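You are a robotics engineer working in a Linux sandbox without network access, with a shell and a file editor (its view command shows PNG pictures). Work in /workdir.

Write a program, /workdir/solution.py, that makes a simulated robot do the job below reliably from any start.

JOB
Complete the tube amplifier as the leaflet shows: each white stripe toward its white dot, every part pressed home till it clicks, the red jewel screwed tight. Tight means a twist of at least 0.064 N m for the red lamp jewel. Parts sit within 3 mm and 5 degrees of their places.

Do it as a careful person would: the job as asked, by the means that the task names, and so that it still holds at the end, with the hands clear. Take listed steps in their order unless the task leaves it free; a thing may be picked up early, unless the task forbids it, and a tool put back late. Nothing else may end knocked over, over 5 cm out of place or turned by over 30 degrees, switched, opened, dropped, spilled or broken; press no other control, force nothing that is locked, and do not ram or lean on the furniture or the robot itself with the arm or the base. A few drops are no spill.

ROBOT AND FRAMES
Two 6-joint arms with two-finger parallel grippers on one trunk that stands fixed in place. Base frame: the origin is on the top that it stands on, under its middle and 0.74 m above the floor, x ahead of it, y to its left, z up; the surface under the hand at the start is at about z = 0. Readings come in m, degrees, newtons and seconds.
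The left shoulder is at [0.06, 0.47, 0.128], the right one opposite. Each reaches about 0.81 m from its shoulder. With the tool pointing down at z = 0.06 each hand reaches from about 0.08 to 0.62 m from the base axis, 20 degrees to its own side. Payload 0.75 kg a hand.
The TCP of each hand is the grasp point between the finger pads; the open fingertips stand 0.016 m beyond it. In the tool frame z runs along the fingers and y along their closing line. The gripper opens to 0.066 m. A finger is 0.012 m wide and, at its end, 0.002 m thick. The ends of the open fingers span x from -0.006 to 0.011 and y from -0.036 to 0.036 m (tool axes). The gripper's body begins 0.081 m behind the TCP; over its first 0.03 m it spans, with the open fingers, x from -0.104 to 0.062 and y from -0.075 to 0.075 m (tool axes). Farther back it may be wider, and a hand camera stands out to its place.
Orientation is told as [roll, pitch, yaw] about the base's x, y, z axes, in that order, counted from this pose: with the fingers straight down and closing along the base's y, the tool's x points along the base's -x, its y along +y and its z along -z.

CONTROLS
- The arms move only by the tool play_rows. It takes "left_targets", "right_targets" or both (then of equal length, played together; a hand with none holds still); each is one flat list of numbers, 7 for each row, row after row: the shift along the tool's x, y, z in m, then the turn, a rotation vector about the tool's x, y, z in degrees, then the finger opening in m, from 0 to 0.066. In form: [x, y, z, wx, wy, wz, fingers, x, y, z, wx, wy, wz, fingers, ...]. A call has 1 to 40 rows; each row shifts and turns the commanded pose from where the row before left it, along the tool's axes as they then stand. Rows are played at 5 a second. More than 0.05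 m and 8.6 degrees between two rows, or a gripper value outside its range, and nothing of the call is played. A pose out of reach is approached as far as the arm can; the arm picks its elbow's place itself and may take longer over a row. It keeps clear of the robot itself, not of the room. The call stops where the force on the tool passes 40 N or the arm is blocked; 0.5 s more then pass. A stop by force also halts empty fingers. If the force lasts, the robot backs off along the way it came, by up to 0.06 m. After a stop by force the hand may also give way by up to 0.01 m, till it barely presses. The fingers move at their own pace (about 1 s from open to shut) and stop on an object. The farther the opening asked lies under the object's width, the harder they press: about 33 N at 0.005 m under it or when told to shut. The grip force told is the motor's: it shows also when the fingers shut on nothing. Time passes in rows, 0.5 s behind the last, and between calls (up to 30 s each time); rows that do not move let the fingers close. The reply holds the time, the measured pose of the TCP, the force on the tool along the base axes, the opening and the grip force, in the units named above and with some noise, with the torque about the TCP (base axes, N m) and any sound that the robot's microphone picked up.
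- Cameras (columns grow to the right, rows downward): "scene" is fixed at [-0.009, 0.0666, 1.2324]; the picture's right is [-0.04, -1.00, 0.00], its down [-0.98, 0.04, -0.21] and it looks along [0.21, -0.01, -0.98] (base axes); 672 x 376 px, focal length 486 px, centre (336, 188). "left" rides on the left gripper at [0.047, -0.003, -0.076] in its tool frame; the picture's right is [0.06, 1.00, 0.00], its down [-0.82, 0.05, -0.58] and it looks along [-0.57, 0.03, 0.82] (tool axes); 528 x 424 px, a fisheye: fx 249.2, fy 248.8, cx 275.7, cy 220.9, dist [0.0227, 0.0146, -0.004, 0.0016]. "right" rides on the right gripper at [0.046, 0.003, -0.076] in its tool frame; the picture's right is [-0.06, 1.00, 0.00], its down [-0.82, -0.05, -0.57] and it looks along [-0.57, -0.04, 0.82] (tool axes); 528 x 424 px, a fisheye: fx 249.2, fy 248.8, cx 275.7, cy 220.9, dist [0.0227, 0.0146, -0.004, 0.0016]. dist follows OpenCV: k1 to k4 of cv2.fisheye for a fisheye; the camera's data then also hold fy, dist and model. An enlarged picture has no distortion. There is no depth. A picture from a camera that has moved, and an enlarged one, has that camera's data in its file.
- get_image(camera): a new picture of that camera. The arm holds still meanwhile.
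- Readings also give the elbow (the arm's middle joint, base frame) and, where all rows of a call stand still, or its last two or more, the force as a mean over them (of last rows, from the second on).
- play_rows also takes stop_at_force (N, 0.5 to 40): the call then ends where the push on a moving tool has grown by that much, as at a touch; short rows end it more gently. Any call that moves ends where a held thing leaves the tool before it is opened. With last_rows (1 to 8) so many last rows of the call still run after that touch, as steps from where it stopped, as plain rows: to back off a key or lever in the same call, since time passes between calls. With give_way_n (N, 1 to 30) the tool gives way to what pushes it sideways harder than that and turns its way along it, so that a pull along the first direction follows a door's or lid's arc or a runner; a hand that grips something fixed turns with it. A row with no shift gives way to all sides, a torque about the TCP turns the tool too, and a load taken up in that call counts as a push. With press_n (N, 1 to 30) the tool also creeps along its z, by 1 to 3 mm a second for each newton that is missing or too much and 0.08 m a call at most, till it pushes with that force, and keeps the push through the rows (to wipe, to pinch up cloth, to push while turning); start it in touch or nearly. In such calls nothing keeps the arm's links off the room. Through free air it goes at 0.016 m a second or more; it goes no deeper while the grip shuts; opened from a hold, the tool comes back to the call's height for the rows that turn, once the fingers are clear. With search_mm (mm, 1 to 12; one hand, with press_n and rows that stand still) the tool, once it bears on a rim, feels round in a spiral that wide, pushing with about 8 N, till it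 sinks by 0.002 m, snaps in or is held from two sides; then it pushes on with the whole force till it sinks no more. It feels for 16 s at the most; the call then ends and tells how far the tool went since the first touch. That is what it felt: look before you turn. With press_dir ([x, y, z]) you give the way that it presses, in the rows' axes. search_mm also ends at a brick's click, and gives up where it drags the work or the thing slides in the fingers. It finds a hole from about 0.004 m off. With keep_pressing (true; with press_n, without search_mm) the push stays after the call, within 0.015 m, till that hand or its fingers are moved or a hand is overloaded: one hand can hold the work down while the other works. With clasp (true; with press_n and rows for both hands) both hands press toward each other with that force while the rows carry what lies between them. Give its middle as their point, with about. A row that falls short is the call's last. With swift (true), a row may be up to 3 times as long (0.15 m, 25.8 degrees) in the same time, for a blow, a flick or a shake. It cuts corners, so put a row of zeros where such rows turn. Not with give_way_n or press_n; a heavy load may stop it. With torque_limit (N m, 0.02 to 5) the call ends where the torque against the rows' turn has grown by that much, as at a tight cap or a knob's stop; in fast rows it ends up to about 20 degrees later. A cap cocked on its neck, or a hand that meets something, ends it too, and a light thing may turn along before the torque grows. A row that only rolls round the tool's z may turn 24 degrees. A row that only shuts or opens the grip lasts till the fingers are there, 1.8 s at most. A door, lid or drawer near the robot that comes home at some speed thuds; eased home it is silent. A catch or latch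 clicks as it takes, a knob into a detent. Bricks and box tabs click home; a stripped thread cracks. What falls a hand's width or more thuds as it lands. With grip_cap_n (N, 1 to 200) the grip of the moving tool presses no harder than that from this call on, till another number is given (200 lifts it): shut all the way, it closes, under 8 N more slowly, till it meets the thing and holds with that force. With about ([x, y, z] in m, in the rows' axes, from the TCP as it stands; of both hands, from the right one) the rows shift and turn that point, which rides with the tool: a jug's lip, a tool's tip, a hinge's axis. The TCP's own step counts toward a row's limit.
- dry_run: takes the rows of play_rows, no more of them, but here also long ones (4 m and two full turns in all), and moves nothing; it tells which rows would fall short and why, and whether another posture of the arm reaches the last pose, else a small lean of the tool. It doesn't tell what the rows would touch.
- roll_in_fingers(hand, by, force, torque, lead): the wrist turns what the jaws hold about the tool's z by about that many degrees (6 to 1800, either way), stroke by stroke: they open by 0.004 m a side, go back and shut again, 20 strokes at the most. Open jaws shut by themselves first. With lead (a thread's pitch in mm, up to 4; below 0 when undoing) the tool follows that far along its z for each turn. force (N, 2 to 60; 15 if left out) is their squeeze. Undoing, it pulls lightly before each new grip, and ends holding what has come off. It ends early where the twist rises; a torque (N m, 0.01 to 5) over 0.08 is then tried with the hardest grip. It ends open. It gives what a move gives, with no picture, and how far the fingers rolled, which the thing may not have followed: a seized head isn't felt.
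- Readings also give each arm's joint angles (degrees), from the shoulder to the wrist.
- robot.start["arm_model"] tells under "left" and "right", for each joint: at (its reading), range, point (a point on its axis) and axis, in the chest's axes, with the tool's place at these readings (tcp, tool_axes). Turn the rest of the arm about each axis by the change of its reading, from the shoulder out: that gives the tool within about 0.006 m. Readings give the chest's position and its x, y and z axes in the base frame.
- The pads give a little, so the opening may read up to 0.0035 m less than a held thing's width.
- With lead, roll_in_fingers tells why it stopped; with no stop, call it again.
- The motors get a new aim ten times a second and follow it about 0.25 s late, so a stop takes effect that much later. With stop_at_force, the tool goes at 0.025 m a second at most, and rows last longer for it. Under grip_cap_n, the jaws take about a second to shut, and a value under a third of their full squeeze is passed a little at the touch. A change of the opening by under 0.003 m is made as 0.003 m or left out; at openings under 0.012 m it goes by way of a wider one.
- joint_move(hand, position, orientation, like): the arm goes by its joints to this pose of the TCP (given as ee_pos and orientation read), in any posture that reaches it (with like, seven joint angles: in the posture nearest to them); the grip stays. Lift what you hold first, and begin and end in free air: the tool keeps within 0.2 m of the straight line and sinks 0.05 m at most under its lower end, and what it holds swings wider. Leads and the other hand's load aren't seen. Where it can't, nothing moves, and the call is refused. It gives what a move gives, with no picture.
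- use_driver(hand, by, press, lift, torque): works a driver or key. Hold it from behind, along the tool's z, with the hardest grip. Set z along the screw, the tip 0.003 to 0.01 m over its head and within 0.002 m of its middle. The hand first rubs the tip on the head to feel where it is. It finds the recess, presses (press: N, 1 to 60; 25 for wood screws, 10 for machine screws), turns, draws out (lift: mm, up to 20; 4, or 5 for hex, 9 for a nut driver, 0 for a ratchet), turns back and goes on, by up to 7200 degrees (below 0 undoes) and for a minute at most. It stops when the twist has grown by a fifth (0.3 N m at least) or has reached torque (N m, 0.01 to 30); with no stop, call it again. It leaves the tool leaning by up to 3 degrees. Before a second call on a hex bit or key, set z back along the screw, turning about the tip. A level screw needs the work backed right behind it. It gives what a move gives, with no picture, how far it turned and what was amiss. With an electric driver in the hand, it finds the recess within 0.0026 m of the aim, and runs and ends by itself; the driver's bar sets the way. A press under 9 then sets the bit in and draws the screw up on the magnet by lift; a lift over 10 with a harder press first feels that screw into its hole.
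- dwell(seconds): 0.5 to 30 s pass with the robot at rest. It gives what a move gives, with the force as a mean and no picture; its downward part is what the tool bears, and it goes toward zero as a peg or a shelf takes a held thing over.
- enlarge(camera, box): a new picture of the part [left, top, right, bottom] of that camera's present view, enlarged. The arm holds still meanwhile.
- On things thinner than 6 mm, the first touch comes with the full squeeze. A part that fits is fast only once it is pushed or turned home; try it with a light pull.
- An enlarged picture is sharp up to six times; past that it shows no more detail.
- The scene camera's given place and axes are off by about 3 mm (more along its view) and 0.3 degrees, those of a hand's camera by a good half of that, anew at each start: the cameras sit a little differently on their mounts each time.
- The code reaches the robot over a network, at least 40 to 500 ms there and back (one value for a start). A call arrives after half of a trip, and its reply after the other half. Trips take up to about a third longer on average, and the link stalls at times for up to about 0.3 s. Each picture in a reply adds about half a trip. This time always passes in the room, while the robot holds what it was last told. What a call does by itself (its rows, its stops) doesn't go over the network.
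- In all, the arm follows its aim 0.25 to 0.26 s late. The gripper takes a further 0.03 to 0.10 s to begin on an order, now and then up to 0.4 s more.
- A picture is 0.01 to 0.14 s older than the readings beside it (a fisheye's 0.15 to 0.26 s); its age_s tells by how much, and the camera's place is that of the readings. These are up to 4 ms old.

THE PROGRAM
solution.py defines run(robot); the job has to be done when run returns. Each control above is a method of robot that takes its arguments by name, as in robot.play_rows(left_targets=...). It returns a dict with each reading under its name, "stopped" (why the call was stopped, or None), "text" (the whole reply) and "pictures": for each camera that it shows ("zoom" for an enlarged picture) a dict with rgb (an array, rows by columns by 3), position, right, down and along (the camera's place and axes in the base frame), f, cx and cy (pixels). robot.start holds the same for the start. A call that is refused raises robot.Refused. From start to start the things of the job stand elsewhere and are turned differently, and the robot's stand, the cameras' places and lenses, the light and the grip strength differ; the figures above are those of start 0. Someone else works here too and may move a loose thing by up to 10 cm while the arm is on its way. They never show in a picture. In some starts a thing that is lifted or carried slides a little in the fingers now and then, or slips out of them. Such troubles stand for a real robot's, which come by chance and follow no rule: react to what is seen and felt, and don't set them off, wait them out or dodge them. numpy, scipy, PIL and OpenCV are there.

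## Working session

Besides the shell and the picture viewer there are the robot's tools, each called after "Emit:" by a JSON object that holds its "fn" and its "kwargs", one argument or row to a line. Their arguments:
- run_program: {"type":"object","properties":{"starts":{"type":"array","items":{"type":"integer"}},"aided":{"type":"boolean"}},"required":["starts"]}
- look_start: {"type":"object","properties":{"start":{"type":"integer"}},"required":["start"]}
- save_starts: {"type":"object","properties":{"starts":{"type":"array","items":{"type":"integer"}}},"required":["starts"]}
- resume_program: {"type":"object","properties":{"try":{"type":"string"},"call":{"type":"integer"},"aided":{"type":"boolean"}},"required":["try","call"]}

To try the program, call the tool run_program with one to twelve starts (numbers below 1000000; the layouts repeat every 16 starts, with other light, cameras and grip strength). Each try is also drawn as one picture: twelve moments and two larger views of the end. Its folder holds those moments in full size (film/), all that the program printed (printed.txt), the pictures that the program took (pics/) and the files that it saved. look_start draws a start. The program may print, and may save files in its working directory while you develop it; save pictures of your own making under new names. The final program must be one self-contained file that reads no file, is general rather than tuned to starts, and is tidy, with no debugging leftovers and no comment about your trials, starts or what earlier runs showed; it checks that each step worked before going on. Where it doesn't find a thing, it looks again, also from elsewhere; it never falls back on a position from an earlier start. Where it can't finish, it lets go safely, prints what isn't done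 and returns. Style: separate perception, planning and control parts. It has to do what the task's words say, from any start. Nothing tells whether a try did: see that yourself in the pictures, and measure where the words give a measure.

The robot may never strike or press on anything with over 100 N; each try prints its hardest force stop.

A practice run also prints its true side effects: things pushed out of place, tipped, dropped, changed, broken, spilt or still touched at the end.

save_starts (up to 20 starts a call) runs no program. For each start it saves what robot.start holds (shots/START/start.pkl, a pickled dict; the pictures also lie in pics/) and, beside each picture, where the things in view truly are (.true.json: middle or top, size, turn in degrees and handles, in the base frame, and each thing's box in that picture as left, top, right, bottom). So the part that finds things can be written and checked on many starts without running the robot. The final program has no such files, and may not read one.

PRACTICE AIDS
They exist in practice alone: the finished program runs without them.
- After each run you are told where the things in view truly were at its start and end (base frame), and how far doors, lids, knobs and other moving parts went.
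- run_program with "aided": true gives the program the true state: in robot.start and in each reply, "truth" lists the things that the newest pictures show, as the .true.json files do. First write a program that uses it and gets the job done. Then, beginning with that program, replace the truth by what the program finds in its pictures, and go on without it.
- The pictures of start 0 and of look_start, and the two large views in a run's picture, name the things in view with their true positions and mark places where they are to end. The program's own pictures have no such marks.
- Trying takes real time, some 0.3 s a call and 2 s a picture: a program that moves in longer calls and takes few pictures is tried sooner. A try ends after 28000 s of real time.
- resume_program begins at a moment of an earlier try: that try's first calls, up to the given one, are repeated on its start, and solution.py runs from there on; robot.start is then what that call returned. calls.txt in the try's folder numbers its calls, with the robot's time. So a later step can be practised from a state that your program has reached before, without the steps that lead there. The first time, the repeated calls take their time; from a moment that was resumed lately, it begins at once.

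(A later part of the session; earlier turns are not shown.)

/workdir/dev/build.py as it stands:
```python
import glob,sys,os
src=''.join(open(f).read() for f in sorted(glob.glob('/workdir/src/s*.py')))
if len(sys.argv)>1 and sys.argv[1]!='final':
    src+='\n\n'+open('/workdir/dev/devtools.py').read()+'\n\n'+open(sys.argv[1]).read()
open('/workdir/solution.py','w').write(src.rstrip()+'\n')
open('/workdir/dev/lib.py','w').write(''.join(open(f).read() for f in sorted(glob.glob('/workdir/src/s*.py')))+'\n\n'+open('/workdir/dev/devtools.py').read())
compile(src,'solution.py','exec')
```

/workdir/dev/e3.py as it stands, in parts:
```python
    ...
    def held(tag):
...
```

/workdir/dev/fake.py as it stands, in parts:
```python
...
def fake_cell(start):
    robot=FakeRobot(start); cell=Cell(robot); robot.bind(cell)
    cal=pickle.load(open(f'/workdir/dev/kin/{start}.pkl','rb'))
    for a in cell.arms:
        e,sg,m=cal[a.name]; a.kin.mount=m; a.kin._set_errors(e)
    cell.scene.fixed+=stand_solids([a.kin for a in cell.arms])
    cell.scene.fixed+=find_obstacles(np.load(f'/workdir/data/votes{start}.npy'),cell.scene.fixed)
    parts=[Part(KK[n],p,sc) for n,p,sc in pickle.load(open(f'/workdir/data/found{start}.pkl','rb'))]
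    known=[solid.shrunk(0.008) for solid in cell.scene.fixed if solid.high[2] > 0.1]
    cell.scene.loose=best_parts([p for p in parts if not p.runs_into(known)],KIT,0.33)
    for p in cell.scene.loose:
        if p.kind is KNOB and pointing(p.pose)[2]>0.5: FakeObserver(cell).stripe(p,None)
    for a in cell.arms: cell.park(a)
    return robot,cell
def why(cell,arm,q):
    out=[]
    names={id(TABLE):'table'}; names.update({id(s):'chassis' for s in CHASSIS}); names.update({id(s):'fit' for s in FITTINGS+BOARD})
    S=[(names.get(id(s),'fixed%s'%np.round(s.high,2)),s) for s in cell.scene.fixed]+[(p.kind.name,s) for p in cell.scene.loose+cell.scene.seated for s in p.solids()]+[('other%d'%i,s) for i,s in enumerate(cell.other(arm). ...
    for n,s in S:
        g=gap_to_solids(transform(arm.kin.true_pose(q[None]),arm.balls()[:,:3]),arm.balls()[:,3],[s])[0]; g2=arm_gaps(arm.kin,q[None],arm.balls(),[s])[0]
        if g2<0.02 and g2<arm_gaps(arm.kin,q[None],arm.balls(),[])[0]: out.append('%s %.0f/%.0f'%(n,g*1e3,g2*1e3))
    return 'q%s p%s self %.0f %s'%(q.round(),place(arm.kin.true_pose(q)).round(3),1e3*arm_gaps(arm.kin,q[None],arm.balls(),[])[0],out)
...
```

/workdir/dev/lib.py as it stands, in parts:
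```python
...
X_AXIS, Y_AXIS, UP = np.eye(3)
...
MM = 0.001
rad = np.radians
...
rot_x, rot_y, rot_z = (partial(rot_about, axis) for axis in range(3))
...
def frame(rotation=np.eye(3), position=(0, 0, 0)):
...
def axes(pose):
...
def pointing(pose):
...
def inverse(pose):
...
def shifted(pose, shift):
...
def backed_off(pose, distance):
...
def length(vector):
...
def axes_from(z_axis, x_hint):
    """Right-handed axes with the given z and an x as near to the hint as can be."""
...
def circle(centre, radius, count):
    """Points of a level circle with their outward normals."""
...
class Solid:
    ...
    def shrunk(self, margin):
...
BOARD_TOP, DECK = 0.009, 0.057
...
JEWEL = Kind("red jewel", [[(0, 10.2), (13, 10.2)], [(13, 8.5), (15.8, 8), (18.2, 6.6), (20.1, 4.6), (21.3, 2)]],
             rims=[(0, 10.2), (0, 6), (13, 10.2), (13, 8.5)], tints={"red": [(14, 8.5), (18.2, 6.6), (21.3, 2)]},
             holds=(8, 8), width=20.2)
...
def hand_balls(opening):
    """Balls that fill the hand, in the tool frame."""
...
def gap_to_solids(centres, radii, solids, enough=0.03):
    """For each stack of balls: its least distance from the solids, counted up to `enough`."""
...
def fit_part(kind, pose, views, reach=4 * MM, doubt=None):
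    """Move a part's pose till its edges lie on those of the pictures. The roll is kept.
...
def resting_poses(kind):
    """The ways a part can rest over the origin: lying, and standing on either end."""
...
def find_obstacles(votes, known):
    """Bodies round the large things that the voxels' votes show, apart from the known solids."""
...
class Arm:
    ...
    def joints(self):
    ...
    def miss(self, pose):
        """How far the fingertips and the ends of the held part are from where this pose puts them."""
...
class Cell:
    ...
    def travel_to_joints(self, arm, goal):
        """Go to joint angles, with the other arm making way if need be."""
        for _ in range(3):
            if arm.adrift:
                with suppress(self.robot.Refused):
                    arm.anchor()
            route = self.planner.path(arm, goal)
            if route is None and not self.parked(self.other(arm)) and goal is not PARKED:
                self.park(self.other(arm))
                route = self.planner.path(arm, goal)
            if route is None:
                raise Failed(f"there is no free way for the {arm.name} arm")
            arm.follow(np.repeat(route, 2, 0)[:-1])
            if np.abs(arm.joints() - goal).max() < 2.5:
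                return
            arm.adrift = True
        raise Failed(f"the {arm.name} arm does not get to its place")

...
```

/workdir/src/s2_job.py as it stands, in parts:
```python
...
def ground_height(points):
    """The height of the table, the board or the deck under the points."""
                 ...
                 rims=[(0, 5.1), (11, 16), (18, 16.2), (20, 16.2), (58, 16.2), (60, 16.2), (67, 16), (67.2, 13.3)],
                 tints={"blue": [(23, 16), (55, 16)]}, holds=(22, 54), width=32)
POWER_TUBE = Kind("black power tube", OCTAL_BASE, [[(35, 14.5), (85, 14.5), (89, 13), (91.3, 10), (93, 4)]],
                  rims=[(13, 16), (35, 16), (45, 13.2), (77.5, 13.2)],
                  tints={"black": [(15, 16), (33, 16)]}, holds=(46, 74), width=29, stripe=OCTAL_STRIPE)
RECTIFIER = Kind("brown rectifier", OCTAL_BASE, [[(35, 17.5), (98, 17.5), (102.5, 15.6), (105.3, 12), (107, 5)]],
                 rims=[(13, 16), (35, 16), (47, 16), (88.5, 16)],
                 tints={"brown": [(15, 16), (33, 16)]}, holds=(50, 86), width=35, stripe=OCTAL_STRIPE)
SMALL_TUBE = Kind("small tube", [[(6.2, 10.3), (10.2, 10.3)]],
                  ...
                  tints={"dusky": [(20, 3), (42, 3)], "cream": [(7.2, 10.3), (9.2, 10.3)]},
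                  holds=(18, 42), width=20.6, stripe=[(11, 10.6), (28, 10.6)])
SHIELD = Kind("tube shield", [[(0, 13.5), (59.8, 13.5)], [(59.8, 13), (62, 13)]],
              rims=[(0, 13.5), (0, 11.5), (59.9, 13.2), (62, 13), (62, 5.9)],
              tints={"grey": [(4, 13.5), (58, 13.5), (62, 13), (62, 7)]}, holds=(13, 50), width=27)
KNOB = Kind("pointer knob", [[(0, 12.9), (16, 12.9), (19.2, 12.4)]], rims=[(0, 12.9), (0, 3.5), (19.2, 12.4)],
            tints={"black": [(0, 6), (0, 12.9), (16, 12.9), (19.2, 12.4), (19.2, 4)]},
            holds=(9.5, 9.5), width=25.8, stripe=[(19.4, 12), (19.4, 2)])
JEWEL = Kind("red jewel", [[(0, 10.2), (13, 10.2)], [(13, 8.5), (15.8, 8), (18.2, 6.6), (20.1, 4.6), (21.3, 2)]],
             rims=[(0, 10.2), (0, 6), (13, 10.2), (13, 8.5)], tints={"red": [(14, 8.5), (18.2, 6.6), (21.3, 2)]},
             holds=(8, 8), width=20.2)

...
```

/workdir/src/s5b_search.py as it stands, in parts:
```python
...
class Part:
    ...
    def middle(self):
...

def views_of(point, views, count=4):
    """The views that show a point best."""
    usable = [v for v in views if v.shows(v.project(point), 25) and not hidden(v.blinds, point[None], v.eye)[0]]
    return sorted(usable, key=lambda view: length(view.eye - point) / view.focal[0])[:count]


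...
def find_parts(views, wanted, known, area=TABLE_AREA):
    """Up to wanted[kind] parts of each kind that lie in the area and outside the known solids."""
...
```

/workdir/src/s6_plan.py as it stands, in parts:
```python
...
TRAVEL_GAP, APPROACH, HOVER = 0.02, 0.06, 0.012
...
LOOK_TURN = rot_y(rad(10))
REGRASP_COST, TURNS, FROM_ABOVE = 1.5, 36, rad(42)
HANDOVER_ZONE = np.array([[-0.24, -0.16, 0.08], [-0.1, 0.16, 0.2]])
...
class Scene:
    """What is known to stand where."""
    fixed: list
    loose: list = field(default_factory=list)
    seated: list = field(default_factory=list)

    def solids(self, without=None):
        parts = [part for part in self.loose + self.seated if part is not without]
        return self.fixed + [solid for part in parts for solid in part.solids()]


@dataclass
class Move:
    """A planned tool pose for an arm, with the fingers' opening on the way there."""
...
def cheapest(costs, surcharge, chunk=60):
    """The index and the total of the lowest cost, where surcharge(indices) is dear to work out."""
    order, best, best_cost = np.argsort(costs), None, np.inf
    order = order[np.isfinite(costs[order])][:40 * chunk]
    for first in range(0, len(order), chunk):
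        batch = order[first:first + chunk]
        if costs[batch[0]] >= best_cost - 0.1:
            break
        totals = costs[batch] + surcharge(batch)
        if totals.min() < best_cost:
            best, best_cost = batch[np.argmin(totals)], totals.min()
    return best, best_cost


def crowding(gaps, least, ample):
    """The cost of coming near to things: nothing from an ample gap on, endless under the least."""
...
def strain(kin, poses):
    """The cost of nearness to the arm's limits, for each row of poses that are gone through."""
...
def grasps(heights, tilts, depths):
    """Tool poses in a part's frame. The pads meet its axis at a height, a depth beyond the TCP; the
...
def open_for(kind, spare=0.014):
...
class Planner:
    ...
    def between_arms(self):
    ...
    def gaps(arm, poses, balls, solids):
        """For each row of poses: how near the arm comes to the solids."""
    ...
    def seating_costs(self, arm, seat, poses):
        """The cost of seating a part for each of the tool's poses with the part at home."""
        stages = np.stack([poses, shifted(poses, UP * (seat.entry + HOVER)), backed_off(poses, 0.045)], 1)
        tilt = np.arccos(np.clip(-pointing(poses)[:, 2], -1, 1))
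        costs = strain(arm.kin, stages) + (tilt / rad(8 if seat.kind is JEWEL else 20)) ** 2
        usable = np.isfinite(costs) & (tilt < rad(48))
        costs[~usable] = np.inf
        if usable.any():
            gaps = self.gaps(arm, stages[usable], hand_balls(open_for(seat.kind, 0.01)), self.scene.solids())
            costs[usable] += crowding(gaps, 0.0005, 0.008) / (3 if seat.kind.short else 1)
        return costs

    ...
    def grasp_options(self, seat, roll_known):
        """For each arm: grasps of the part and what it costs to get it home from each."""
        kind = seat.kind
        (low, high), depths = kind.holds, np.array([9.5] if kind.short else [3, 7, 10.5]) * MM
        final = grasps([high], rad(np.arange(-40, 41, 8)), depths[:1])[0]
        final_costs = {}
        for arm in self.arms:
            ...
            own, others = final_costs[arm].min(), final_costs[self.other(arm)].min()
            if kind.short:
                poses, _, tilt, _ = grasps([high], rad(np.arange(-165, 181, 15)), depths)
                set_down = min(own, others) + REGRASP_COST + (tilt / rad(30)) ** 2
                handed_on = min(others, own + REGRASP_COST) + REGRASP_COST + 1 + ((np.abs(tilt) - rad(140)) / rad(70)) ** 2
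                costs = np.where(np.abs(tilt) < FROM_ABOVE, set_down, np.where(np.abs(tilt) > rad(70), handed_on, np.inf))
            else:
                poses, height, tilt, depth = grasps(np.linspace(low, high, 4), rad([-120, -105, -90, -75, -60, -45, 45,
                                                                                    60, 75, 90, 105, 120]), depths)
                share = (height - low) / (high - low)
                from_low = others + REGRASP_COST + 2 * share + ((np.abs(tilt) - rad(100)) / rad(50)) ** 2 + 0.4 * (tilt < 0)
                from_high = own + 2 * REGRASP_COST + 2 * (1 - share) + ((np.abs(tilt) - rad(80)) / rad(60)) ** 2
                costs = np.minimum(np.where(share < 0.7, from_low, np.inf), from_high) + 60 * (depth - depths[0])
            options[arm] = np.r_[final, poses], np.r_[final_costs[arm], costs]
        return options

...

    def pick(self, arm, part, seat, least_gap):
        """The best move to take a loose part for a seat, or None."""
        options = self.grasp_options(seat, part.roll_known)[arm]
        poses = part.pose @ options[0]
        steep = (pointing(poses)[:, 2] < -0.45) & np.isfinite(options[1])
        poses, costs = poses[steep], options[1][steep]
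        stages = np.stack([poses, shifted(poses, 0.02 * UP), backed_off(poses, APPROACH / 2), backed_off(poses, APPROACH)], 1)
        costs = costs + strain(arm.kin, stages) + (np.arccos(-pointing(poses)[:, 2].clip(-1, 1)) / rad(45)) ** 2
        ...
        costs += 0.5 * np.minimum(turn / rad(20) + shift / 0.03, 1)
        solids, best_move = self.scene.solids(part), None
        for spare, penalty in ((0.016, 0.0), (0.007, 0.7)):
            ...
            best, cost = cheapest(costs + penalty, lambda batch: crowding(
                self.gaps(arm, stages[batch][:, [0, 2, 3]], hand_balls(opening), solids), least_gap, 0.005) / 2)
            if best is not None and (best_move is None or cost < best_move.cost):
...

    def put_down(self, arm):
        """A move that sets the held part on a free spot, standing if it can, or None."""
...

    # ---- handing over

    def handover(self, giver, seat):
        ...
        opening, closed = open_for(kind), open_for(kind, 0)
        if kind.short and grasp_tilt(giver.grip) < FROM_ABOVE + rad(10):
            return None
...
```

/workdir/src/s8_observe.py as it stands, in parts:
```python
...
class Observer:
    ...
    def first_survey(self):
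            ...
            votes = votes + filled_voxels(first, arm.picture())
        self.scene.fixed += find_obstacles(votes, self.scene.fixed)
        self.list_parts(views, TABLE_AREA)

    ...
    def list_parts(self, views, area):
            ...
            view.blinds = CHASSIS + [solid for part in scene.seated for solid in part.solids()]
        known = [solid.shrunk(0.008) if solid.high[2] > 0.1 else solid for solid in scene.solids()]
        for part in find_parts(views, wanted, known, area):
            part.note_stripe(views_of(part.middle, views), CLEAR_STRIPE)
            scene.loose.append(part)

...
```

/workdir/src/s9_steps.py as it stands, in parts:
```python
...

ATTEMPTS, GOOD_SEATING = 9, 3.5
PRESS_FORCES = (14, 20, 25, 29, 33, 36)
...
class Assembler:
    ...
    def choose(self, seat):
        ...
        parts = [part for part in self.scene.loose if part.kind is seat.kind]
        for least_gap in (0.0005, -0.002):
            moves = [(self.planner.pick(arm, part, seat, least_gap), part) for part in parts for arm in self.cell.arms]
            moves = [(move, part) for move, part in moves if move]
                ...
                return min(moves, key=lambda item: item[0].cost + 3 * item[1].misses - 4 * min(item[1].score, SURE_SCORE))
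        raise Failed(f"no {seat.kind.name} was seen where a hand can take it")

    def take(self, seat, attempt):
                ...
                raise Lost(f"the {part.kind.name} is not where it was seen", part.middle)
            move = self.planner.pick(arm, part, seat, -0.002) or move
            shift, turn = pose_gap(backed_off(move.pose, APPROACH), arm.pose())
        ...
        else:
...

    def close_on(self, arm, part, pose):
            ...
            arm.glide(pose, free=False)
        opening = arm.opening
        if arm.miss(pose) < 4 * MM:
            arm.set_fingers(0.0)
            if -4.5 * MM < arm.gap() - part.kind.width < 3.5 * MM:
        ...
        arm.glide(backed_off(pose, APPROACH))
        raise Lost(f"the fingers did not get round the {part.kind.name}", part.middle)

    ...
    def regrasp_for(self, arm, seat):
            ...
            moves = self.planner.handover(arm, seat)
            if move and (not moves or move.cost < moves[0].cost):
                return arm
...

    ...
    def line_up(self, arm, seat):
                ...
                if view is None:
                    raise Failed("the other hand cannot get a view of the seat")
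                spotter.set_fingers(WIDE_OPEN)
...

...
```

View /workdir/pics/a.png

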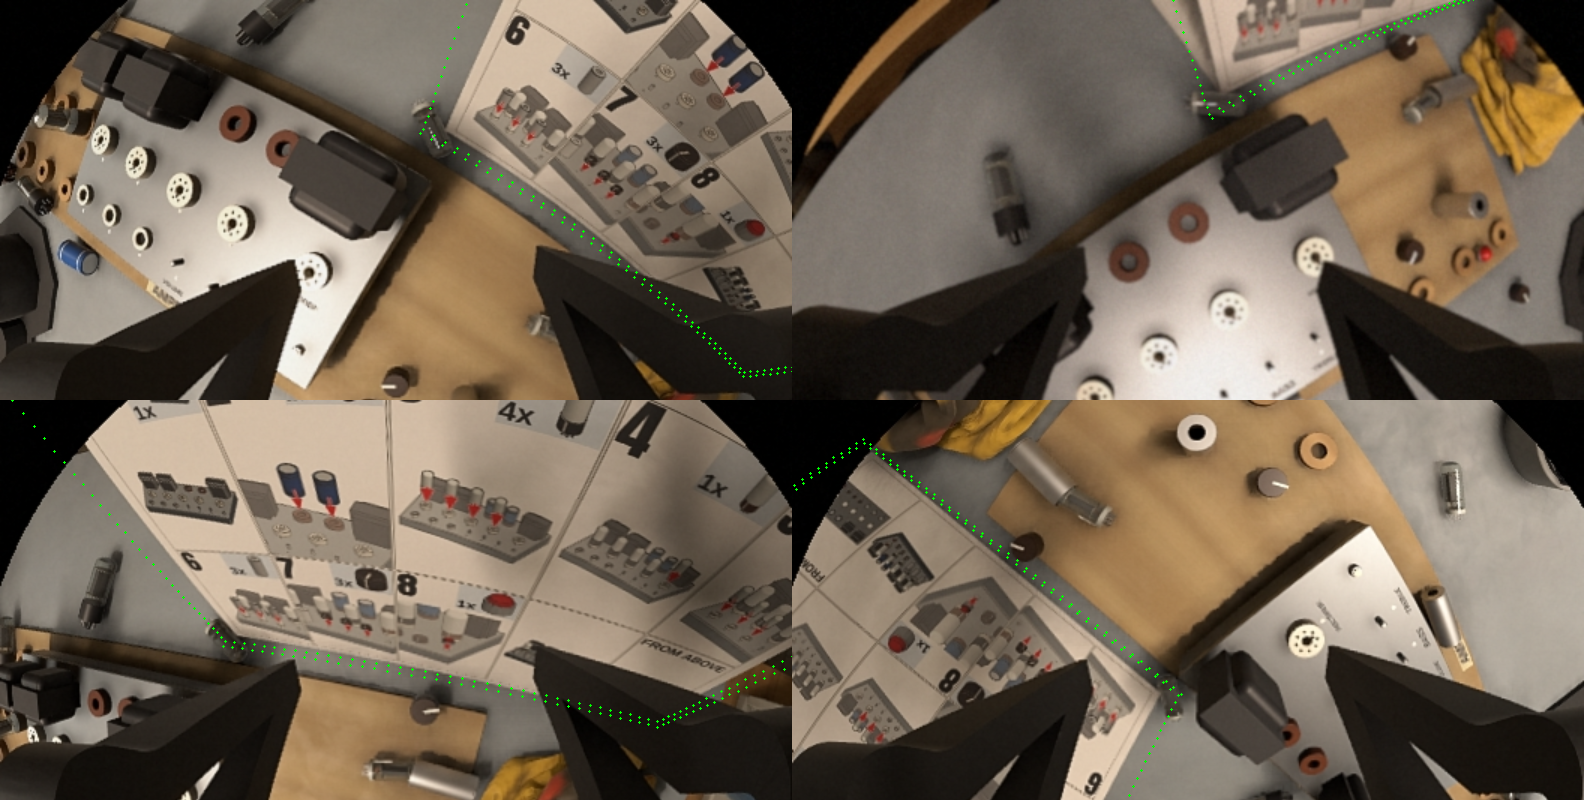

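```bash
cd /workdir; python3 - <<'E'
def sub(f,a,b,n=1):
    s=open(f).read(); assert a in s,(f,a); open(f,'w').write(s.replace(a,b,n))
f='/workdir/src/s6_plan.py'
sub(f,'''    fixed: list
    loose: list = field(default_factory=list)
    seated: list = field(default_factory=list)

    def solids(self, without=None):
        parts = [part for part in self.loose + self.seated if part is not without]
        return self.fixed + [solid for part in parts for solid in part.solids()]
''','''    fixed: list
    obstacles: list = field(default_factory=list)
    loose: list = field(default_factory=list)
    seated: list = field(default_factory=list)

    def solids(self, without=None, tight=False):
        """The obstacles' bodies err on the large side; `tight` takes that margin off."""
        parts = [part for part in self.loose + self.seated if part is not without]
        return (self.fixed + [solid.shrunk(0.009 * tight) for solid in self.obstacles]
                + [solid for part in parts for solid in part.solids()])
''')
sub(f,'''                poses, height, tilt, depth = grasps(np.linspace(low, high, 4), rad([-120, -105, -90, -75, -60, -45, 45,
                                                                                    60, 75, 90, 105, 120]), depths)
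                share = (height - low) / (high - low)
                from_low = others + REGRASP_COST + 2 * share + ((np.abs(tilt) - rad(100)) / rad(50)) ** 2 + 0.4 * (tilt < 0)
                from_high = own + 2 * REGRASP_COST + 2 * (1 - share) + ((np.abs(tilt) - rad(80)) / rad(60)) ** 2
                costs = np.minimum(np.where(share < 0.7, from_low, np.inf), from_high) + 60 * (depth - depths[0])
''','''                tilts = rad(np.arange(45, 136, 15))
                poses, height, tilt, depth = grasps(np.linspace(low, high, 5), np.r_[tilts, -tilts], depths)
                share = (height - low) / (high - low)
                from_low = (others + REGRASP_COST + 3 * np.abs(share - 0.25) + 0.4 * (tilt < 0)
                            + ((np.abs(tilt) - rad(100)) / rad(50)) ** 2)
                from_high = own + 2 * REGRASP_COST + 2 * (1 - share) + ((np.abs(tilt) - rad(80)) / rad(60)) ** 2
                costs = np.minimum(np.where(share < 0.6, from_low, np.inf), np.where(share > 0.6, from_high, np.inf))
                costs += 60 * (depth - depths[0])
''')
sub(f,'''    def pick(self, arm, part, seat, least_gap):
        """The best move to take a loose part for a seat, or None."""
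        options = self.grasp_options(seat, part.roll_known)[arm]
        poses = part.pose @ options[0]
        steep = (pointing(poses)[:, 2] < -0.45) & np.isfinite(options[1])
        poses, costs = poses[steep], options[1][steep]
''','''    def pick(self, arm, part, seat, tight=False):
        """The best move to take a loose part for a seat, or None. In a tight place the fingers may
        brush things, and any grasp will do, as the part can be set down elsewhere."""
        poses, costs = self.grasp_options(seat, part.roll_known)[arm]
        poses, costs = part.pose @ poses, np.minimum(costs, 5 * REGRASP_COST) if tight else costs
        steep = (pointing(poses)[:, 2] < -0.45) & np.isfinite(costs)
        poses, costs = poses[steep], costs[steep]
''')
sub(f,'''self.scene.solids(part), None''','''self.scene.solids(part, tight), None''')
sub(f,'''solids), least_gap, 0.005) / 2)''','''solids), -0.002 if tight else 0.0005, 0.005) / 2)''')
sub(f,'''    order = order[np.isfinite(costs[order])][:40 * chunk]
    for first in range(0, len(order), chunk):
        batch = order[first:first + chunk]
        if costs[batch[0]] >= best_cost - 0.1:
            break
''','''    order = order[np.isfinite(costs[order])]
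    for first in range(0, len(order), chunk):
        batch = order[first:first + chunk]
        if costs[batch[0]] >= best_cost - 0.1 - 0.01 * first / chunk:
            break
''')
f='/workdir/src/s9_steps.py'
sub(f,'''        for least_gap in (0.0005, -0.002):
            moves = [(self.planner.pick(arm, part, seat, least_gap), part)''','''        for tight in (False, True):
            moves = [(self.planner.pick(arm, part, seat, tight), part)''')
sub(f,'''self.planner.pick(arm, part, seat, -0.002) or move''','''self.planner.pick(arm, part, seat) or self.planner.pick(arm, part, seat, tight=True) or move''')
f='/workdir/src/s8_observe.py'
sub(f,'''self.scene.fixed += find_obstacles(votes, self.scene.fixed)''','''self.scene.obstacles = find_obstacles(votes, self.scene.fixed)''')
sub(f,'''        known = [solid.shrunk(0.008) if solid.high[2] > 0.1 else solid for solid in scene.solids()]
        for part in find_parts(views, wanted, known, area):
''','''        for part in find_parts(views, wanted, scene.solids(tight=True), area):
            part.pose = come_to_rest(part, views_of(part.middle, views))
''')
f='/workdir/src/s2_job.py'
sub(f,'holds=(8, 8)','holds=(9.5, 9.5)')
sub(f,'holds=(18, 42)','holds=(12, 42)')
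sub(f,'holds=(22, 54)','holds=(19, 54)')
sub(f,'holds=(13, 50)','holds=(8, 50)')
sub(f,'holds=(46, 74)','holds=(42, 76)')
sub(f,'holds=(50, 86)','holds=(43, 88)')
sub('/workdir/src/s5b_search.py','''def views_of(''','''def come_to_rest(part, views):
    """The part's pose at the very height of the flat ground, if it seems to stand or lie on that."""
    kind, axis = part.kind, pointing(part.pose)
    grounds = ground_height(np.concatenate([solid.corners for solid in part.solids()]))
    standing = abs(axis[2]) > 0.98 and (kind.short or kind is SHIELD)
    if np.ptp(grounds) > 0 or not (standing or abs(axis[2]) < 0.12):
        return part.pose
    rotation = axes_from(axis * ([0, 0, 1] if standing else [1, 1, 0]), axes(part.pose)[:, 0])
    height = grounds[0] + (kind.height / 2 if standing else kind.radius - 0.3 * MM)
    if abs(height - part.middle[2]) > 4 * MM:
        return part.pose
    resting = frame(rotation, [*part.middle[:2], height] - rotation @ kind.middle)
    return fit_part(kind, resting, views, 3 * MM, np.diag([0.003, 0.003, 0.1, 0.004, 0.004, 0.00005]) ** 2)


def views_of(''')
f='/workdir/dev/fake.py'
sub(f,'cell.scene.fixed+=find_obstacles','cell.scene.obstacles=find_obstacles')
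sub(f,'''    known=[solid.shrunk(0.008) for solid in cell.scene.fixed if solid.high[2] > 0.1]
''','''    known=cell.scene.solids(tight=True)
''')
sub(f,'''    for p in cell.scene.loose:
''','''    for p in cell.scene.loose:
        p.pose=come_to_rest(p,[])
''')
sub(f,'for s in cell.scene.fixed]','for s in cell.scene.fixed+cell.scene.obstacles]')
E
python3 dev/build.py final; cd dev; (V=1 timeout 550 python3 fake.py 0 2 3 4 7 > /tmp/a.txt 2>&1 & V=1 timeout 550 python3 fake.py 8 9 13 10 15 > /tmp/b.txt 2>&1; wait); cat /tmp/a.txt /tmp/b.txt | grep -v "^  File\|^    " | sed 's/was seen where a hand can take it//g; s/the other hand cannot get a view of the seat/view/g; s/there is no free way for the/way/g'
```

```text
NOPATH right from q[ 62.   4. 106.  33.  57. 137.] p[-0.173 -0.187  0.145] self 30 [] 
   to q[  84.   35.   74.  -84.   29. -100.] p[-0.131  0.063  0.177] self 30 ['fixed[-0.31 -0.09  1.  ] 19/19']
NOPATH right from q[  84.   35.   74.  -84.   29. -100.] p[-0.13   0.062  0.177] self 30 ['fixed[-0.31 -0.09  1.  ] 19/19'] 
   to q[ 45.   0. 117.  14.  63. -13.] p[-0.084 -0.338  0.092] self 30 []
0 cpu 37 t 1448 calls 686 |cap L3.8 h3.5 h1.3 s0.0 |cap L4.1 h3.6 h1.4 s0.0 |tub L0.9 FAIL(the black power tube cannot go home in this grasp) h3.4 h1.1 s0.0 |tub L4.1 h3.8 h1.3 s0.0 |tub L4.3 h4.6 h1.2 s0.0 |tub L4.9 h5.1 h1.4 s0.0 |rec L3.9 h3.4 s0.6 |tub R2.8 h4.0 s0.0 |tub R3.4 h8.3 h3.3 h3.1 s0.0 |tub R5.0 h2.9 s0.2 |shi R3.0 h1.4 s0.0 |shi R3.7 h2.8 s0.2 |shi L4.5 s2.6 |kno L1.5 s0.4 |kno R1.5 s0.4 |kno R1.5 s0.4 |jew R4.6 put R4.3 put R4.6 put R4.3 put R5.6 put R4.6 FAIL(no way was found to hold the red jewel for its seat) put R4.3 put R4.4 put R5.6 put R4.7 put R5.2 FAIL(no way was found to hold the red jewel for its seat) put R5.0 put R4.8 put R5.1 put R4.4 put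 R4.9 FAIL(no way was found to hold the red jewel for its seat)
2 cpu 26 t 926 calls 433 |cap L2.9 h2.8 s0.6 |cap L2.6 h2.0 s0.2 |tub L0.9 s0.0 |tub L4.1 h4.4 h1.3 s0.0 |tub L4.1 h4.4 h2.0 s0.0 |tub L2.8 h2.6 s2.2 |rec L3.1 h1.6 s0.0 |tub R2.6 h4.1 s0.0 |tub R2.9 h4.1 s0.0 |tub R3.7 h3.6 s0.0 |shi R2.4 h1.7 s0.0 |shi R2.7 h1.5 s0.0 |shi R1.3 s0.6 |kno R1.0 s0.2 |kno R1.0 s0.2 |kno R1.7 s0.4 |jew R5.2 s14.7
3 cpu 37 t 1016 calls 460 |cap L2.1 h2.0 s0.0 |cap L4.2 put L2.3 h1.8 s0.0 |tub L0.8 s0.0 |tub L5.0 h5.2 s0.2 |tub L3.3 h4.0 s0.0 |tub L3.3 h3.5 s0.2 |rec L2.4 h1.7 s0.0 |tub R2.8 h4.0 s0.0 |tub R3.1 h3.7 s0.0 |tub R3.4 put R3.2 h4.0 s0.0 |shi R1.3 s0.7 |shi R2.3 h1.7 s0.2 |shi L2.5 h2.6 s0.0 |kno R1.0 s0.2 |kno R2.0 s0.2 |kno R5.0 put R1.0 s0.3 |jew R4.0 s4.0
4 cpu 33 t 1058 calls 487 |cap L3.8 h4.0 h1.3 s0.0 |cap L4.2 h3.8 h1.5 s0.0 |tub L0.9 s0.0 |tub L4.1 h4.2 h1.4 s0.0 |tub L4.1 h4.1 h1.8 s0.0 |tub L4.1 h4.1 h1.2 s0.0 |rec L5.2 h4.1 s0.2 |tub R2.7 FAIL(the fingers did not get round the small tube) R2.3 h4.2 s0.0 |tub R2.8 h4.2 s0.0 |tub R2.9 h4.3 s0.0 |shi R2.4 h1.7 s0.0 |shi R2.4 h1.4 s0.0 |shi R4.6 s5.1 |kno R2.5 put L1.4 s0.2 |kno R1.5 s0.4 |kno R1.5 s0.3 |jew L4.0 s4.0
7 cpu 53 t 920 calls 439 |cap L3.8 h3.9 h1.1 s0.0 |cap L4.0 h3.6 h1.2 s0.0 |tub L0.8 s0.0 |tub L4.1 h3.7 h1.3 s0.0 |tub L4.0 h4.2 h1.3 s0.0 |tub L4.4 h5.1 h1.7 s0.0 |rec L4.7 h4.4 s0.2 |tub R2.8 h4.1 s0.0 |tub R2.8 h4.0 s0.0 |tub FAIL(no small tube ) FAIL(no small tube ) FAIL(no small tube ) |shi R2.3 h1.5 s0.0 |shi R4.6 FAIL(there is no free place for the tube shield) FAIL(there is no free place for the tube shield) FAIL(there is no free place for the tube shield) |shi R5.0 h3.1 s0.2 |kno R2.4 put L1.4 s0.2 |kno R1.5 s0.4 |kno R1.5 s0.4 |jew R1.7 s0.6
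NOPATH left from q[  38.   42.   55.   -7.   72. -147.] p[0.188 0.202 0.078] self 30 ['chassis 12/12'] 
   to q[75. 23. 92. 58. 34. 70.] p[-0.23  -0.034  0.121] self 30 []
8 cpu 43 t 966 calls 459 |cap L2.7 h2.1 s0.0 |cap L3.6 h2.5 s0.2 |tub L0.8 s0.0 |tub L1.4 s1.8 |tub R0.8 FAIL(the black power tube cannot go home in this grasp) h3.4 h1.2 s0.0 |tub L2.6 h2.2 s0.0 |rec L4.5 put L2.4 h1.8 s0.0 |tub R3.2 h4.0 s0.0 |tub R4.0 FAIL(there is no free place for the small tube) FAIL(there is no free place for the small tube) put R2.8 h4.4 s0.0 |tub R4.1 h4.3 s0.0 |shi R1.3 s0.6 |shi R2.4 h2.0 s0.2 |shi R2.9 h2.0 s0.2 |kno R1.0 s0.2 |kno R1.0 s0.2 |kno R2.1 s0.4 |jew R1.7 s0.4
9 cpu 38 t 1048 calls 472 |cap L2.8 h2.9 s0.6 |cap L2.7 h2.1 s0.2 |tub L0.9 s0.0 |tub L4.1 h4.2 h1.6 s0.0 |tub L4.1 h4.3 h1.7 s0.0 |tub L2.5 h2.2 s0.0 |rec L3.4 h1.9 s0.0 |tub R2.9 h4.2 s0.0 |tub R2.8 h4.2 s0.0 |tub R4.0 h2.5 s0.0 |shi R2.7 h1.7 s0.0 |shi R3.0 s2.0 |shi R3.5 h4.0 s0.2 |kno R1.1 s0.1 |kno R1.0 s0.2 |kno R1.5 s0.3 |jew L5.6 s14.7
13 cpu 44 t 1110 calls 490 |cap L3.9 h3.9 h1.1 s0.0 |cap L4.8 h3.4 h2.0 s0.2 |tub L0.9 s0.0 |tub L4.1 h3.7 h1.8 s0.0 |tub L4.4 h4.3 h1.3 s0.0 |tub L4.7 h4.5 h1.9 FAIL(the black power tube cannot go home in this grasp) h3.6 h1.4 s0.2 |rec L2.5 h2.0 s0.0 |tub R2.8 h4.1 s0.0 |tub R3.3 h4.0 s0.0 |tub R4.1 h2.7 s0.9 |shi R2.3 h1.6 s0.0 |shi R3.2 h1.3 s0.0 |shi R2.6 s1.7 |kno L1.2 s0.2 |kno R1.0 s0.2 |kno R1.5 s0.4 |jew R4.0 s3.6
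10 cpu 40 t 1014 calls 464 |cap L2.4 h2.1 s0.2 |cap L3.5 h1.7 s0.0 |tub L0.8 s0.0 |tub L4.1 h4.5 h1.6 s0.0 |tub L3.4 h4.2 s0.1 |tub L3.5 h2.0 s0.0 |rec L2.4 h2.0 s0.0 |tub R3.5 h3.4 s0.0 |tub R3.5 FAIL(the fingers did not get round the small tube) R3.1 h3.5 s0.0 |tub R3.6 h2.1 h4.0 h1.6 s0.0 |shi R2.4 h1.6 s0.0 |shi R1.3 s0.6 |shi R2.8 h2.1 s0.0 |kno R1.0 s0.1 |kno R1.0 s0.2 |kno R1.6 s0.4 |jew R1.8 s0.6
15 cpu 36 t 1111 calls 504 |cap L3.8 h3.5 h1.4 s0.0 |cap L3.8 h3.9 h1.2 s0.0 |tub L0.9 s0.0 |tub L4.1 h4.2 h1.4 s0.0 |tub L4.1 h4.2 h1.2 s0.0 |tub L5.3 h5.7 h2.0 FAIL(the black power tube cannot go home in this grasp) h3.4 h1.5 s0.2 |rec L3.4 h2.5 s0.7 |tub R2.9 h4.0 s0.0 |tub R3.2 h4.0 s0.0 |tub R3.3 h3.9 s0.0 |shi R2.4 h1.7 s0.2 |shi R2.4 h1.7 s0.0 |shi R4.6 FAIL(the fingers did not get round the tube shield) R4.1 s5.2 |kno L1.9 s0.4 |kno R1.5 s0.4 |kno R1.5 s0.4 |jew R1.7 s0.6
```

```bash
cd /workdir; python3 - <<'E'
def sub(f,a,b,n=1):
    s=open(f).read(); assert a in s,(f,a); open(f,'w').write(s.replace(a,b,n))
f='/workdir/src/s6_plan.py'
s=open(f).read()
a=s.index('    def put_down(self'); b=s.index('    # ---- handing over')
s=s[:a]+'''    def put_down(self, arm, count=4000):
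        """A move that sets the held part on a free spot between the arms, or None. A short part is stood
        up if that can be done; let go at a slight slant, it drops onto its foot."""
        kind, rng = arm.held.kind, self.rng
        spots = rng.uniform([-0.27, -0.42, 0], [0.08, 0.42, 0], (count, 3))
        spots[:, 2] = ground_height(spots)
        rim = spots[:, None] + circle((0, 0, 0), kind.height / 2 + 0.025, 8)[0]
        flat = np.all(ground_height(rim) == spots[:, 2:], 1) & (spots[:, 2] < DECK)
        upright = kind.short & (rng.random(count) < 0.8)
        slant = upright * rng.uniform(0, rad(16), count)
        toward_tool = np.arctan2(-arm.grip[2, 1], -arm.grip[2, 0])
        rolled = rot_z(-toward_tool + rng.normal(0, 0.25, count))
        rests = np.where(upright[:, None, None], frame(rot_y(-slant) @ rolled, np.outer(np.sin(slant), UP) * kind.radius),
                         resting_poses(kind)[0][0] @ frame(rolled))
        poses = frame(rot_z(rng.uniform(0, 2 * np.pi, count)), spots) @ rests @ inverse(arm.grip)
        stages = np.stack([poses, shifted(poses, 0.03 * UP), backed_off(poses, APPROACH)], 1)
        solids, opening = self.scene.solids(), open_for(kind)
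        room = gap_to_solids(spots[:, None] + 0.01 * UP, kind.height / 2,
                             [solid for solid in solids if solid.high[2] > BOARD_TOP], enough=0.07)
        costs = (np.where(flat, 5 * ~upright + (slant / rad(12)) ** 2, np.inf) + strain(arm.kin, stages)
                 + np.arccos(-pointing(poses)[:, 2].clip(-1, 1)) ** 2 + crowding(room, 0.015, 0.07)
                 + 8 * length(spots - self.between_arms() - [-0.2, 0, 0]))
        best, cost = cheapest(costs, lambda batch: crowding(
            self.gaps(arm, stages[batch], hand_balls(opening), solids), -0.001, 0.004) / 3)
        return None if best is None else Move(arm, poses[best], opening, cost)

'''+s[b:]
s=s.replace('''rad(np.arange(-165, 181, 15)), depths)''','''np.r_[tilts, -tilts], depths)''')
s=s.replace('''            if kind.short:
                poses, _''','''            if kind.short:
                tilts = rad(np.r_[15, 30, 42, 50, 75:181:15])
                poses, _''')
s=s.replace('''np.where(np.abs(tilt) > rad(70), handed_on, np.inf))''','''np.where(np.abs(tilt) > least, handed_on, np.inf))''')
s=s.replace('''                costs = np.where(np.abs(tilt) < FROM_ABOVE''','''                least = rad(130 if kind is JEWEL else 70)
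                costs = np.where(np.abs(tilt) < FROM_ABOVE''')
s=s.replace('1.5, 36, rad(42)','1.5, 36, rad(52)').replace('FROM_ABOVE + rad(10)','FROM_ABOVE + rad(8)')
s=s.replace('(tilt / rad(8 if seat.kind is JEWEL else 20)) ** 2','(tilt / rad(6 if seat.kind is JEWEL else 16)) ** 2')
s=s.replace('[3, 7, 10.5]','[3, 7, 10, 12.5]')
s=s.replace('costs += 60 * (depth - depths[0])','costs += ((depth - depths[0]) / 0.008) ** 2')
open(f,'w').write(s)
f='/workdir/src/s9_steps.py'
sub(f,'''            if move and (not moves or move.cost < moves[0].cost):''','''            if move and move.cost < (moves[0].cost if moves else POOR_SEATING):''')
sub(f,'ATTEMPTS, GOOD_SEATING = 9, 3.5','ATTEMPTS, GOOD_SEATING, POOR_SEATING = 9, 3.0, 5.0')
sub(f,'''        opening = arm.opening
''','''        opening, miss = arm.opening, arm.miss(pose)
''')
sub(f,'''        if arm.miss(pose) < 4 * MM:
            arm.set''','''        if miss < 4 * MM:
            arm.set''')
sub(f,'''did not get round the {part.kind.name}"''','''did not get round the {part.kind.name} {miss:.4f} {arm.joints().round()}"''')
E
python3 dev/build.py final; cd dev; (V=1 timeout 550 python3 fake.py 0 2 4 7 > /tmp/a.txt 2>&1 & V=1 timeout 550 python3 fake.py 8 9 10 15 > /tmp/b.txt 2>&1; wait); cat /tmp/a.txt /tmp/b.txt | grep -v "^  File\|^    " | sed 's/was seen where a hand can take it//g; s/the other hand cannot get a view of the seat/view/g; s/there is no free way for the/way/g'
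```

```text
0 cpu 41 t 1141 calls 525 |cap L3.8 h3.5 h1.1 s0.0 |cap L4.1 h3.6 h1.1 s0.0 |tub L0.9 s0.0 |tub L4.1 h3.9 h1.1 s0.0 |tub L4.3 h4.4 h1.2 s0.0 |tub L4.9 h7.5 h1.5 s0.0 |rec L3.9 h3.4 s0.3 |tub R3.2 h3.9 s0.0 |tub R3.9 h8.3 h3.6 h2.0 s0.0 |tub R5.5 h3.1 s0.0 |shi R3.5 h1.4 s0.0 |shi R4.0 h1.9 s0.0 |shi R4.6 FAIL(there is no free place for the tube shield) FAIL(there is no free place for the tube shield) FAIL(there is no free place for the tube shield) |kno L1.6 s0.5 |kno R1.6 s0.4 |kno R1.6 s0.5 |jew R8.1 put R7.6 put R5.6 h5.1 s0.3
2 cpu 38 t 1181 calls 504 |cap R3.1 h2.8 s0.3 |cap L2.5 h2.2 s0.3 |tub L0.9 FAIL(the black power tube cannot go home in this grasp) h3.2 h1.1 s0.0 |tub L4.1 h4.3 h1.2 s0.0 |tub L4.1 h4.2 h1.6 h3.2 h0.8 s0.0 |tub L2.8 h2.6 FAIL(the black power tube cannot go home in this grasp) h3.4 h1.3 s0.0 |rec L3.1 h1.7 s0.0 |tub R2.6 h4.2 s0.0 |tub R3.3 h4.2 s0.0 |tub R4.1 h3.8 s0.0 |shi R2.4 h1.7 s0.0 |shi R2.8 h2.2 s0.0 |shi R1.6 s1.0 |kno R1.0 s0.2 |kno R1.0 s0.2 |kno R1.7 s0.5 |jew R5.2 put R1.4 s0.3
4 cpu 33 t 1065 calls 490 |cap L3.8 h3.8 h1.3 s0.0 |cap L4.2 h3.6 h1.2 s0.0 |tub L0.9 s0.0 |tub L4.1 h4.1 h1.5 s0.0 |tub L4.1 h4.2 h1.4 s0.0 |tub L4.1 h4.3 h1.6 s0.0 |rec L5.3 h4.4 h3.1 h1.0 s0.2 |tub R2.7 h4.0 s0.0 |tub R2.8 h4.0 s0.9 |tub R3.3 h4.4 s0.0 |shi R2.4 h1.7 s0.0 |shi R2.4 h1.6 s0.0 |shi R4.6 FAIL(there is no free place for the tube shield) FAIL(there is no free place for the tube shield) FAIL(there is no free place for the tube shield) |kno R3.2 s1.5 |kno R1.6 s0.5 |kno R1.6 s0.4 |jew L4.0 put L2.0 s0.2
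7 cpu 42 t 1057 calls 477 |cap L3.8 h3.7 h1.3 s0.0 |cap L4.3 h3.5 h1.2 s0.0 |tub L0.8 s0.0 |tub L4.1 h3.8 h1.5 s0.0 |tub L4.1 h4.0 h1.3 s0.0 |tub L4.4 h5.3 h1.6 s0.0 |rec L4.8 h4.4 s0.3 |tub R3.2 h3.9 s0.0 |tub R3.2 h4.1 s0.0 |tub L10.4 put R3.2 h4.0 s0.0 |shi R2.3 h1.7 s0.0 |shi R4.6 FAIL(there is no free place for the tube shield) FAIL(there is no free place for the tube shield) FAIL(there is no free place for the tube shield) |shi R5.1 h2.8 s0.0 |kno R2.7 s1.2 |kno R1.6 s0.5 |kno R1.6 s0.4 |jew R1.5 s0.3
8 cpu 45 t 936 calls 438 |cap L2.7 h2.1 s0.0 |cap L3.9 h2.4 s0.3 |tub L0.8 s0.0 |tub L1.4 s0.1 |tub R0.8 s0.0 |tub L2.6 h2.2 s0.0 |rec L4.5 put L2.4 h1.7 s0.0 |tub R3.6 h4.0 s0.0 |tub R4.0 put R2.8 h4.0 s0.0 |tub R5.2 h4.4 s0.0 |shi R1.6 s1.0 |shi R2.4 h1.9 s0.0 |shi R3.2 h2.1 s0.1 |kno R1.0 s0.2 |kno R1.0 s0.1 |kno R2.2 s0.4 |jew R1.7 s0.4
9 cpu 38 t 1001 calls 469 |cap L3.1 h3.3 s1.0 |cap L2.8 h2.0 s0.2 |tub L0.9 s0.0 |tub L4.1 h4.1 h1.5 s0.0 |tub L4.1 h4.2 h1.7 h3.4 h1.2 s0.0 |tub L2.5 h2.6 s0.0 |rec L3.9 h1.8 s0.0 |tub R3.3 h4.2 s0.0 |tub R3.2 h4.2 s0.0 |tub R4.3 h2.7 s0.0 |shi R2.8 h1.8 s0.2 |shi R3.8 h4.5 s0.2 |shi R1.6 s1.0 |kno R0.8 s0.2 |kno R1.0 s0.2 |kno R1.6 s0.4 |jew L5.5 put R1.4 s0.5
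NOPATH left from q[ 22. -25. 154. -20.  55. 103.] p[-0.128  0.48   0.043] self 30 ['table 20/20', 'fit 11/11', 'fixed[-0.22  0.56  0.17] 11/11', 'fixed[0.1  0.62 0.12] 12/12'] 
   to q[ 22. -32. 147. -17.  69.  98.] p[-0.128  0.48   0.093] self 30 ['fixed[-0.22  0.56  0.17] 12/12', 'fixed[0.1  0.62 0.12] 12/12']
10 cpu 37 t 949 calls 440 |cap L2.5 h2.2 s0.3 |cap L3.8 h1.6 s0.0 |tub L0.8 s0.0 |tub L4.1 h4.1 h1.2 s0.0 |tub L3.4 h4.4 s0.2 |tub L3.9 h2.0 s0.0 |rec L2.4 h1.8 s0.0 |tub R3.8 h3.8 s0.0 |tub R3.9 h2.1 s0.0 |tub R4.0 h3.4 s0.0 |shi R2.4 h1.6 s0.0 |shi R1.6 s1.0 |shi R3.0 h2.2 s0.0 |kno R1.0 s0.2 |kno R1.0 s0.2 |kno R2.0 s0.5 |jew R1.7 s0.6
NOPATH left from q[ 73.   1. 145. 154.  36. -81.] p[-0.205 -0.061  0.099] self 30 [] 
   to q[  44.    7.   94.   -3.   80. -112.] p[-0.007  0.075  0.161] self 30 ['chassis 15/15', 'fit 2/2']
15 cpu 37 t 958 calls 448 |cap L3.8 h3.8 h1.1 s0.0 |cap L3.8 h3.8 h1.4 s0.0 |tub L0.9 s0.0 |tub L4.1 h4.1 h1.1 s0.0 |tub L4.2 h4.3 h1.5 s0.8 |tub L5.7 h6.3 h1.5 s0.0 |rec L3.4 h2.5 s0.1 |tub R3.3 h4.3 s0.0 |tub R3.6 h4.1 s0.0 |tub R3.7 h4.0 s0.0 |shi R2.4 h1.5 s0.0 |shi R2.4 h1.5 s0.0 |shi R4.6 FAIL(there is no free place for the tube shield) FAIL(there is no free place for the tube shield) FAIL(there is no free place for the tube shield) |kno L2.0 s0.2 |kno R1.6 s0.5 |kno R1.6 s0.5 |jew R1.7 s0.6
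```

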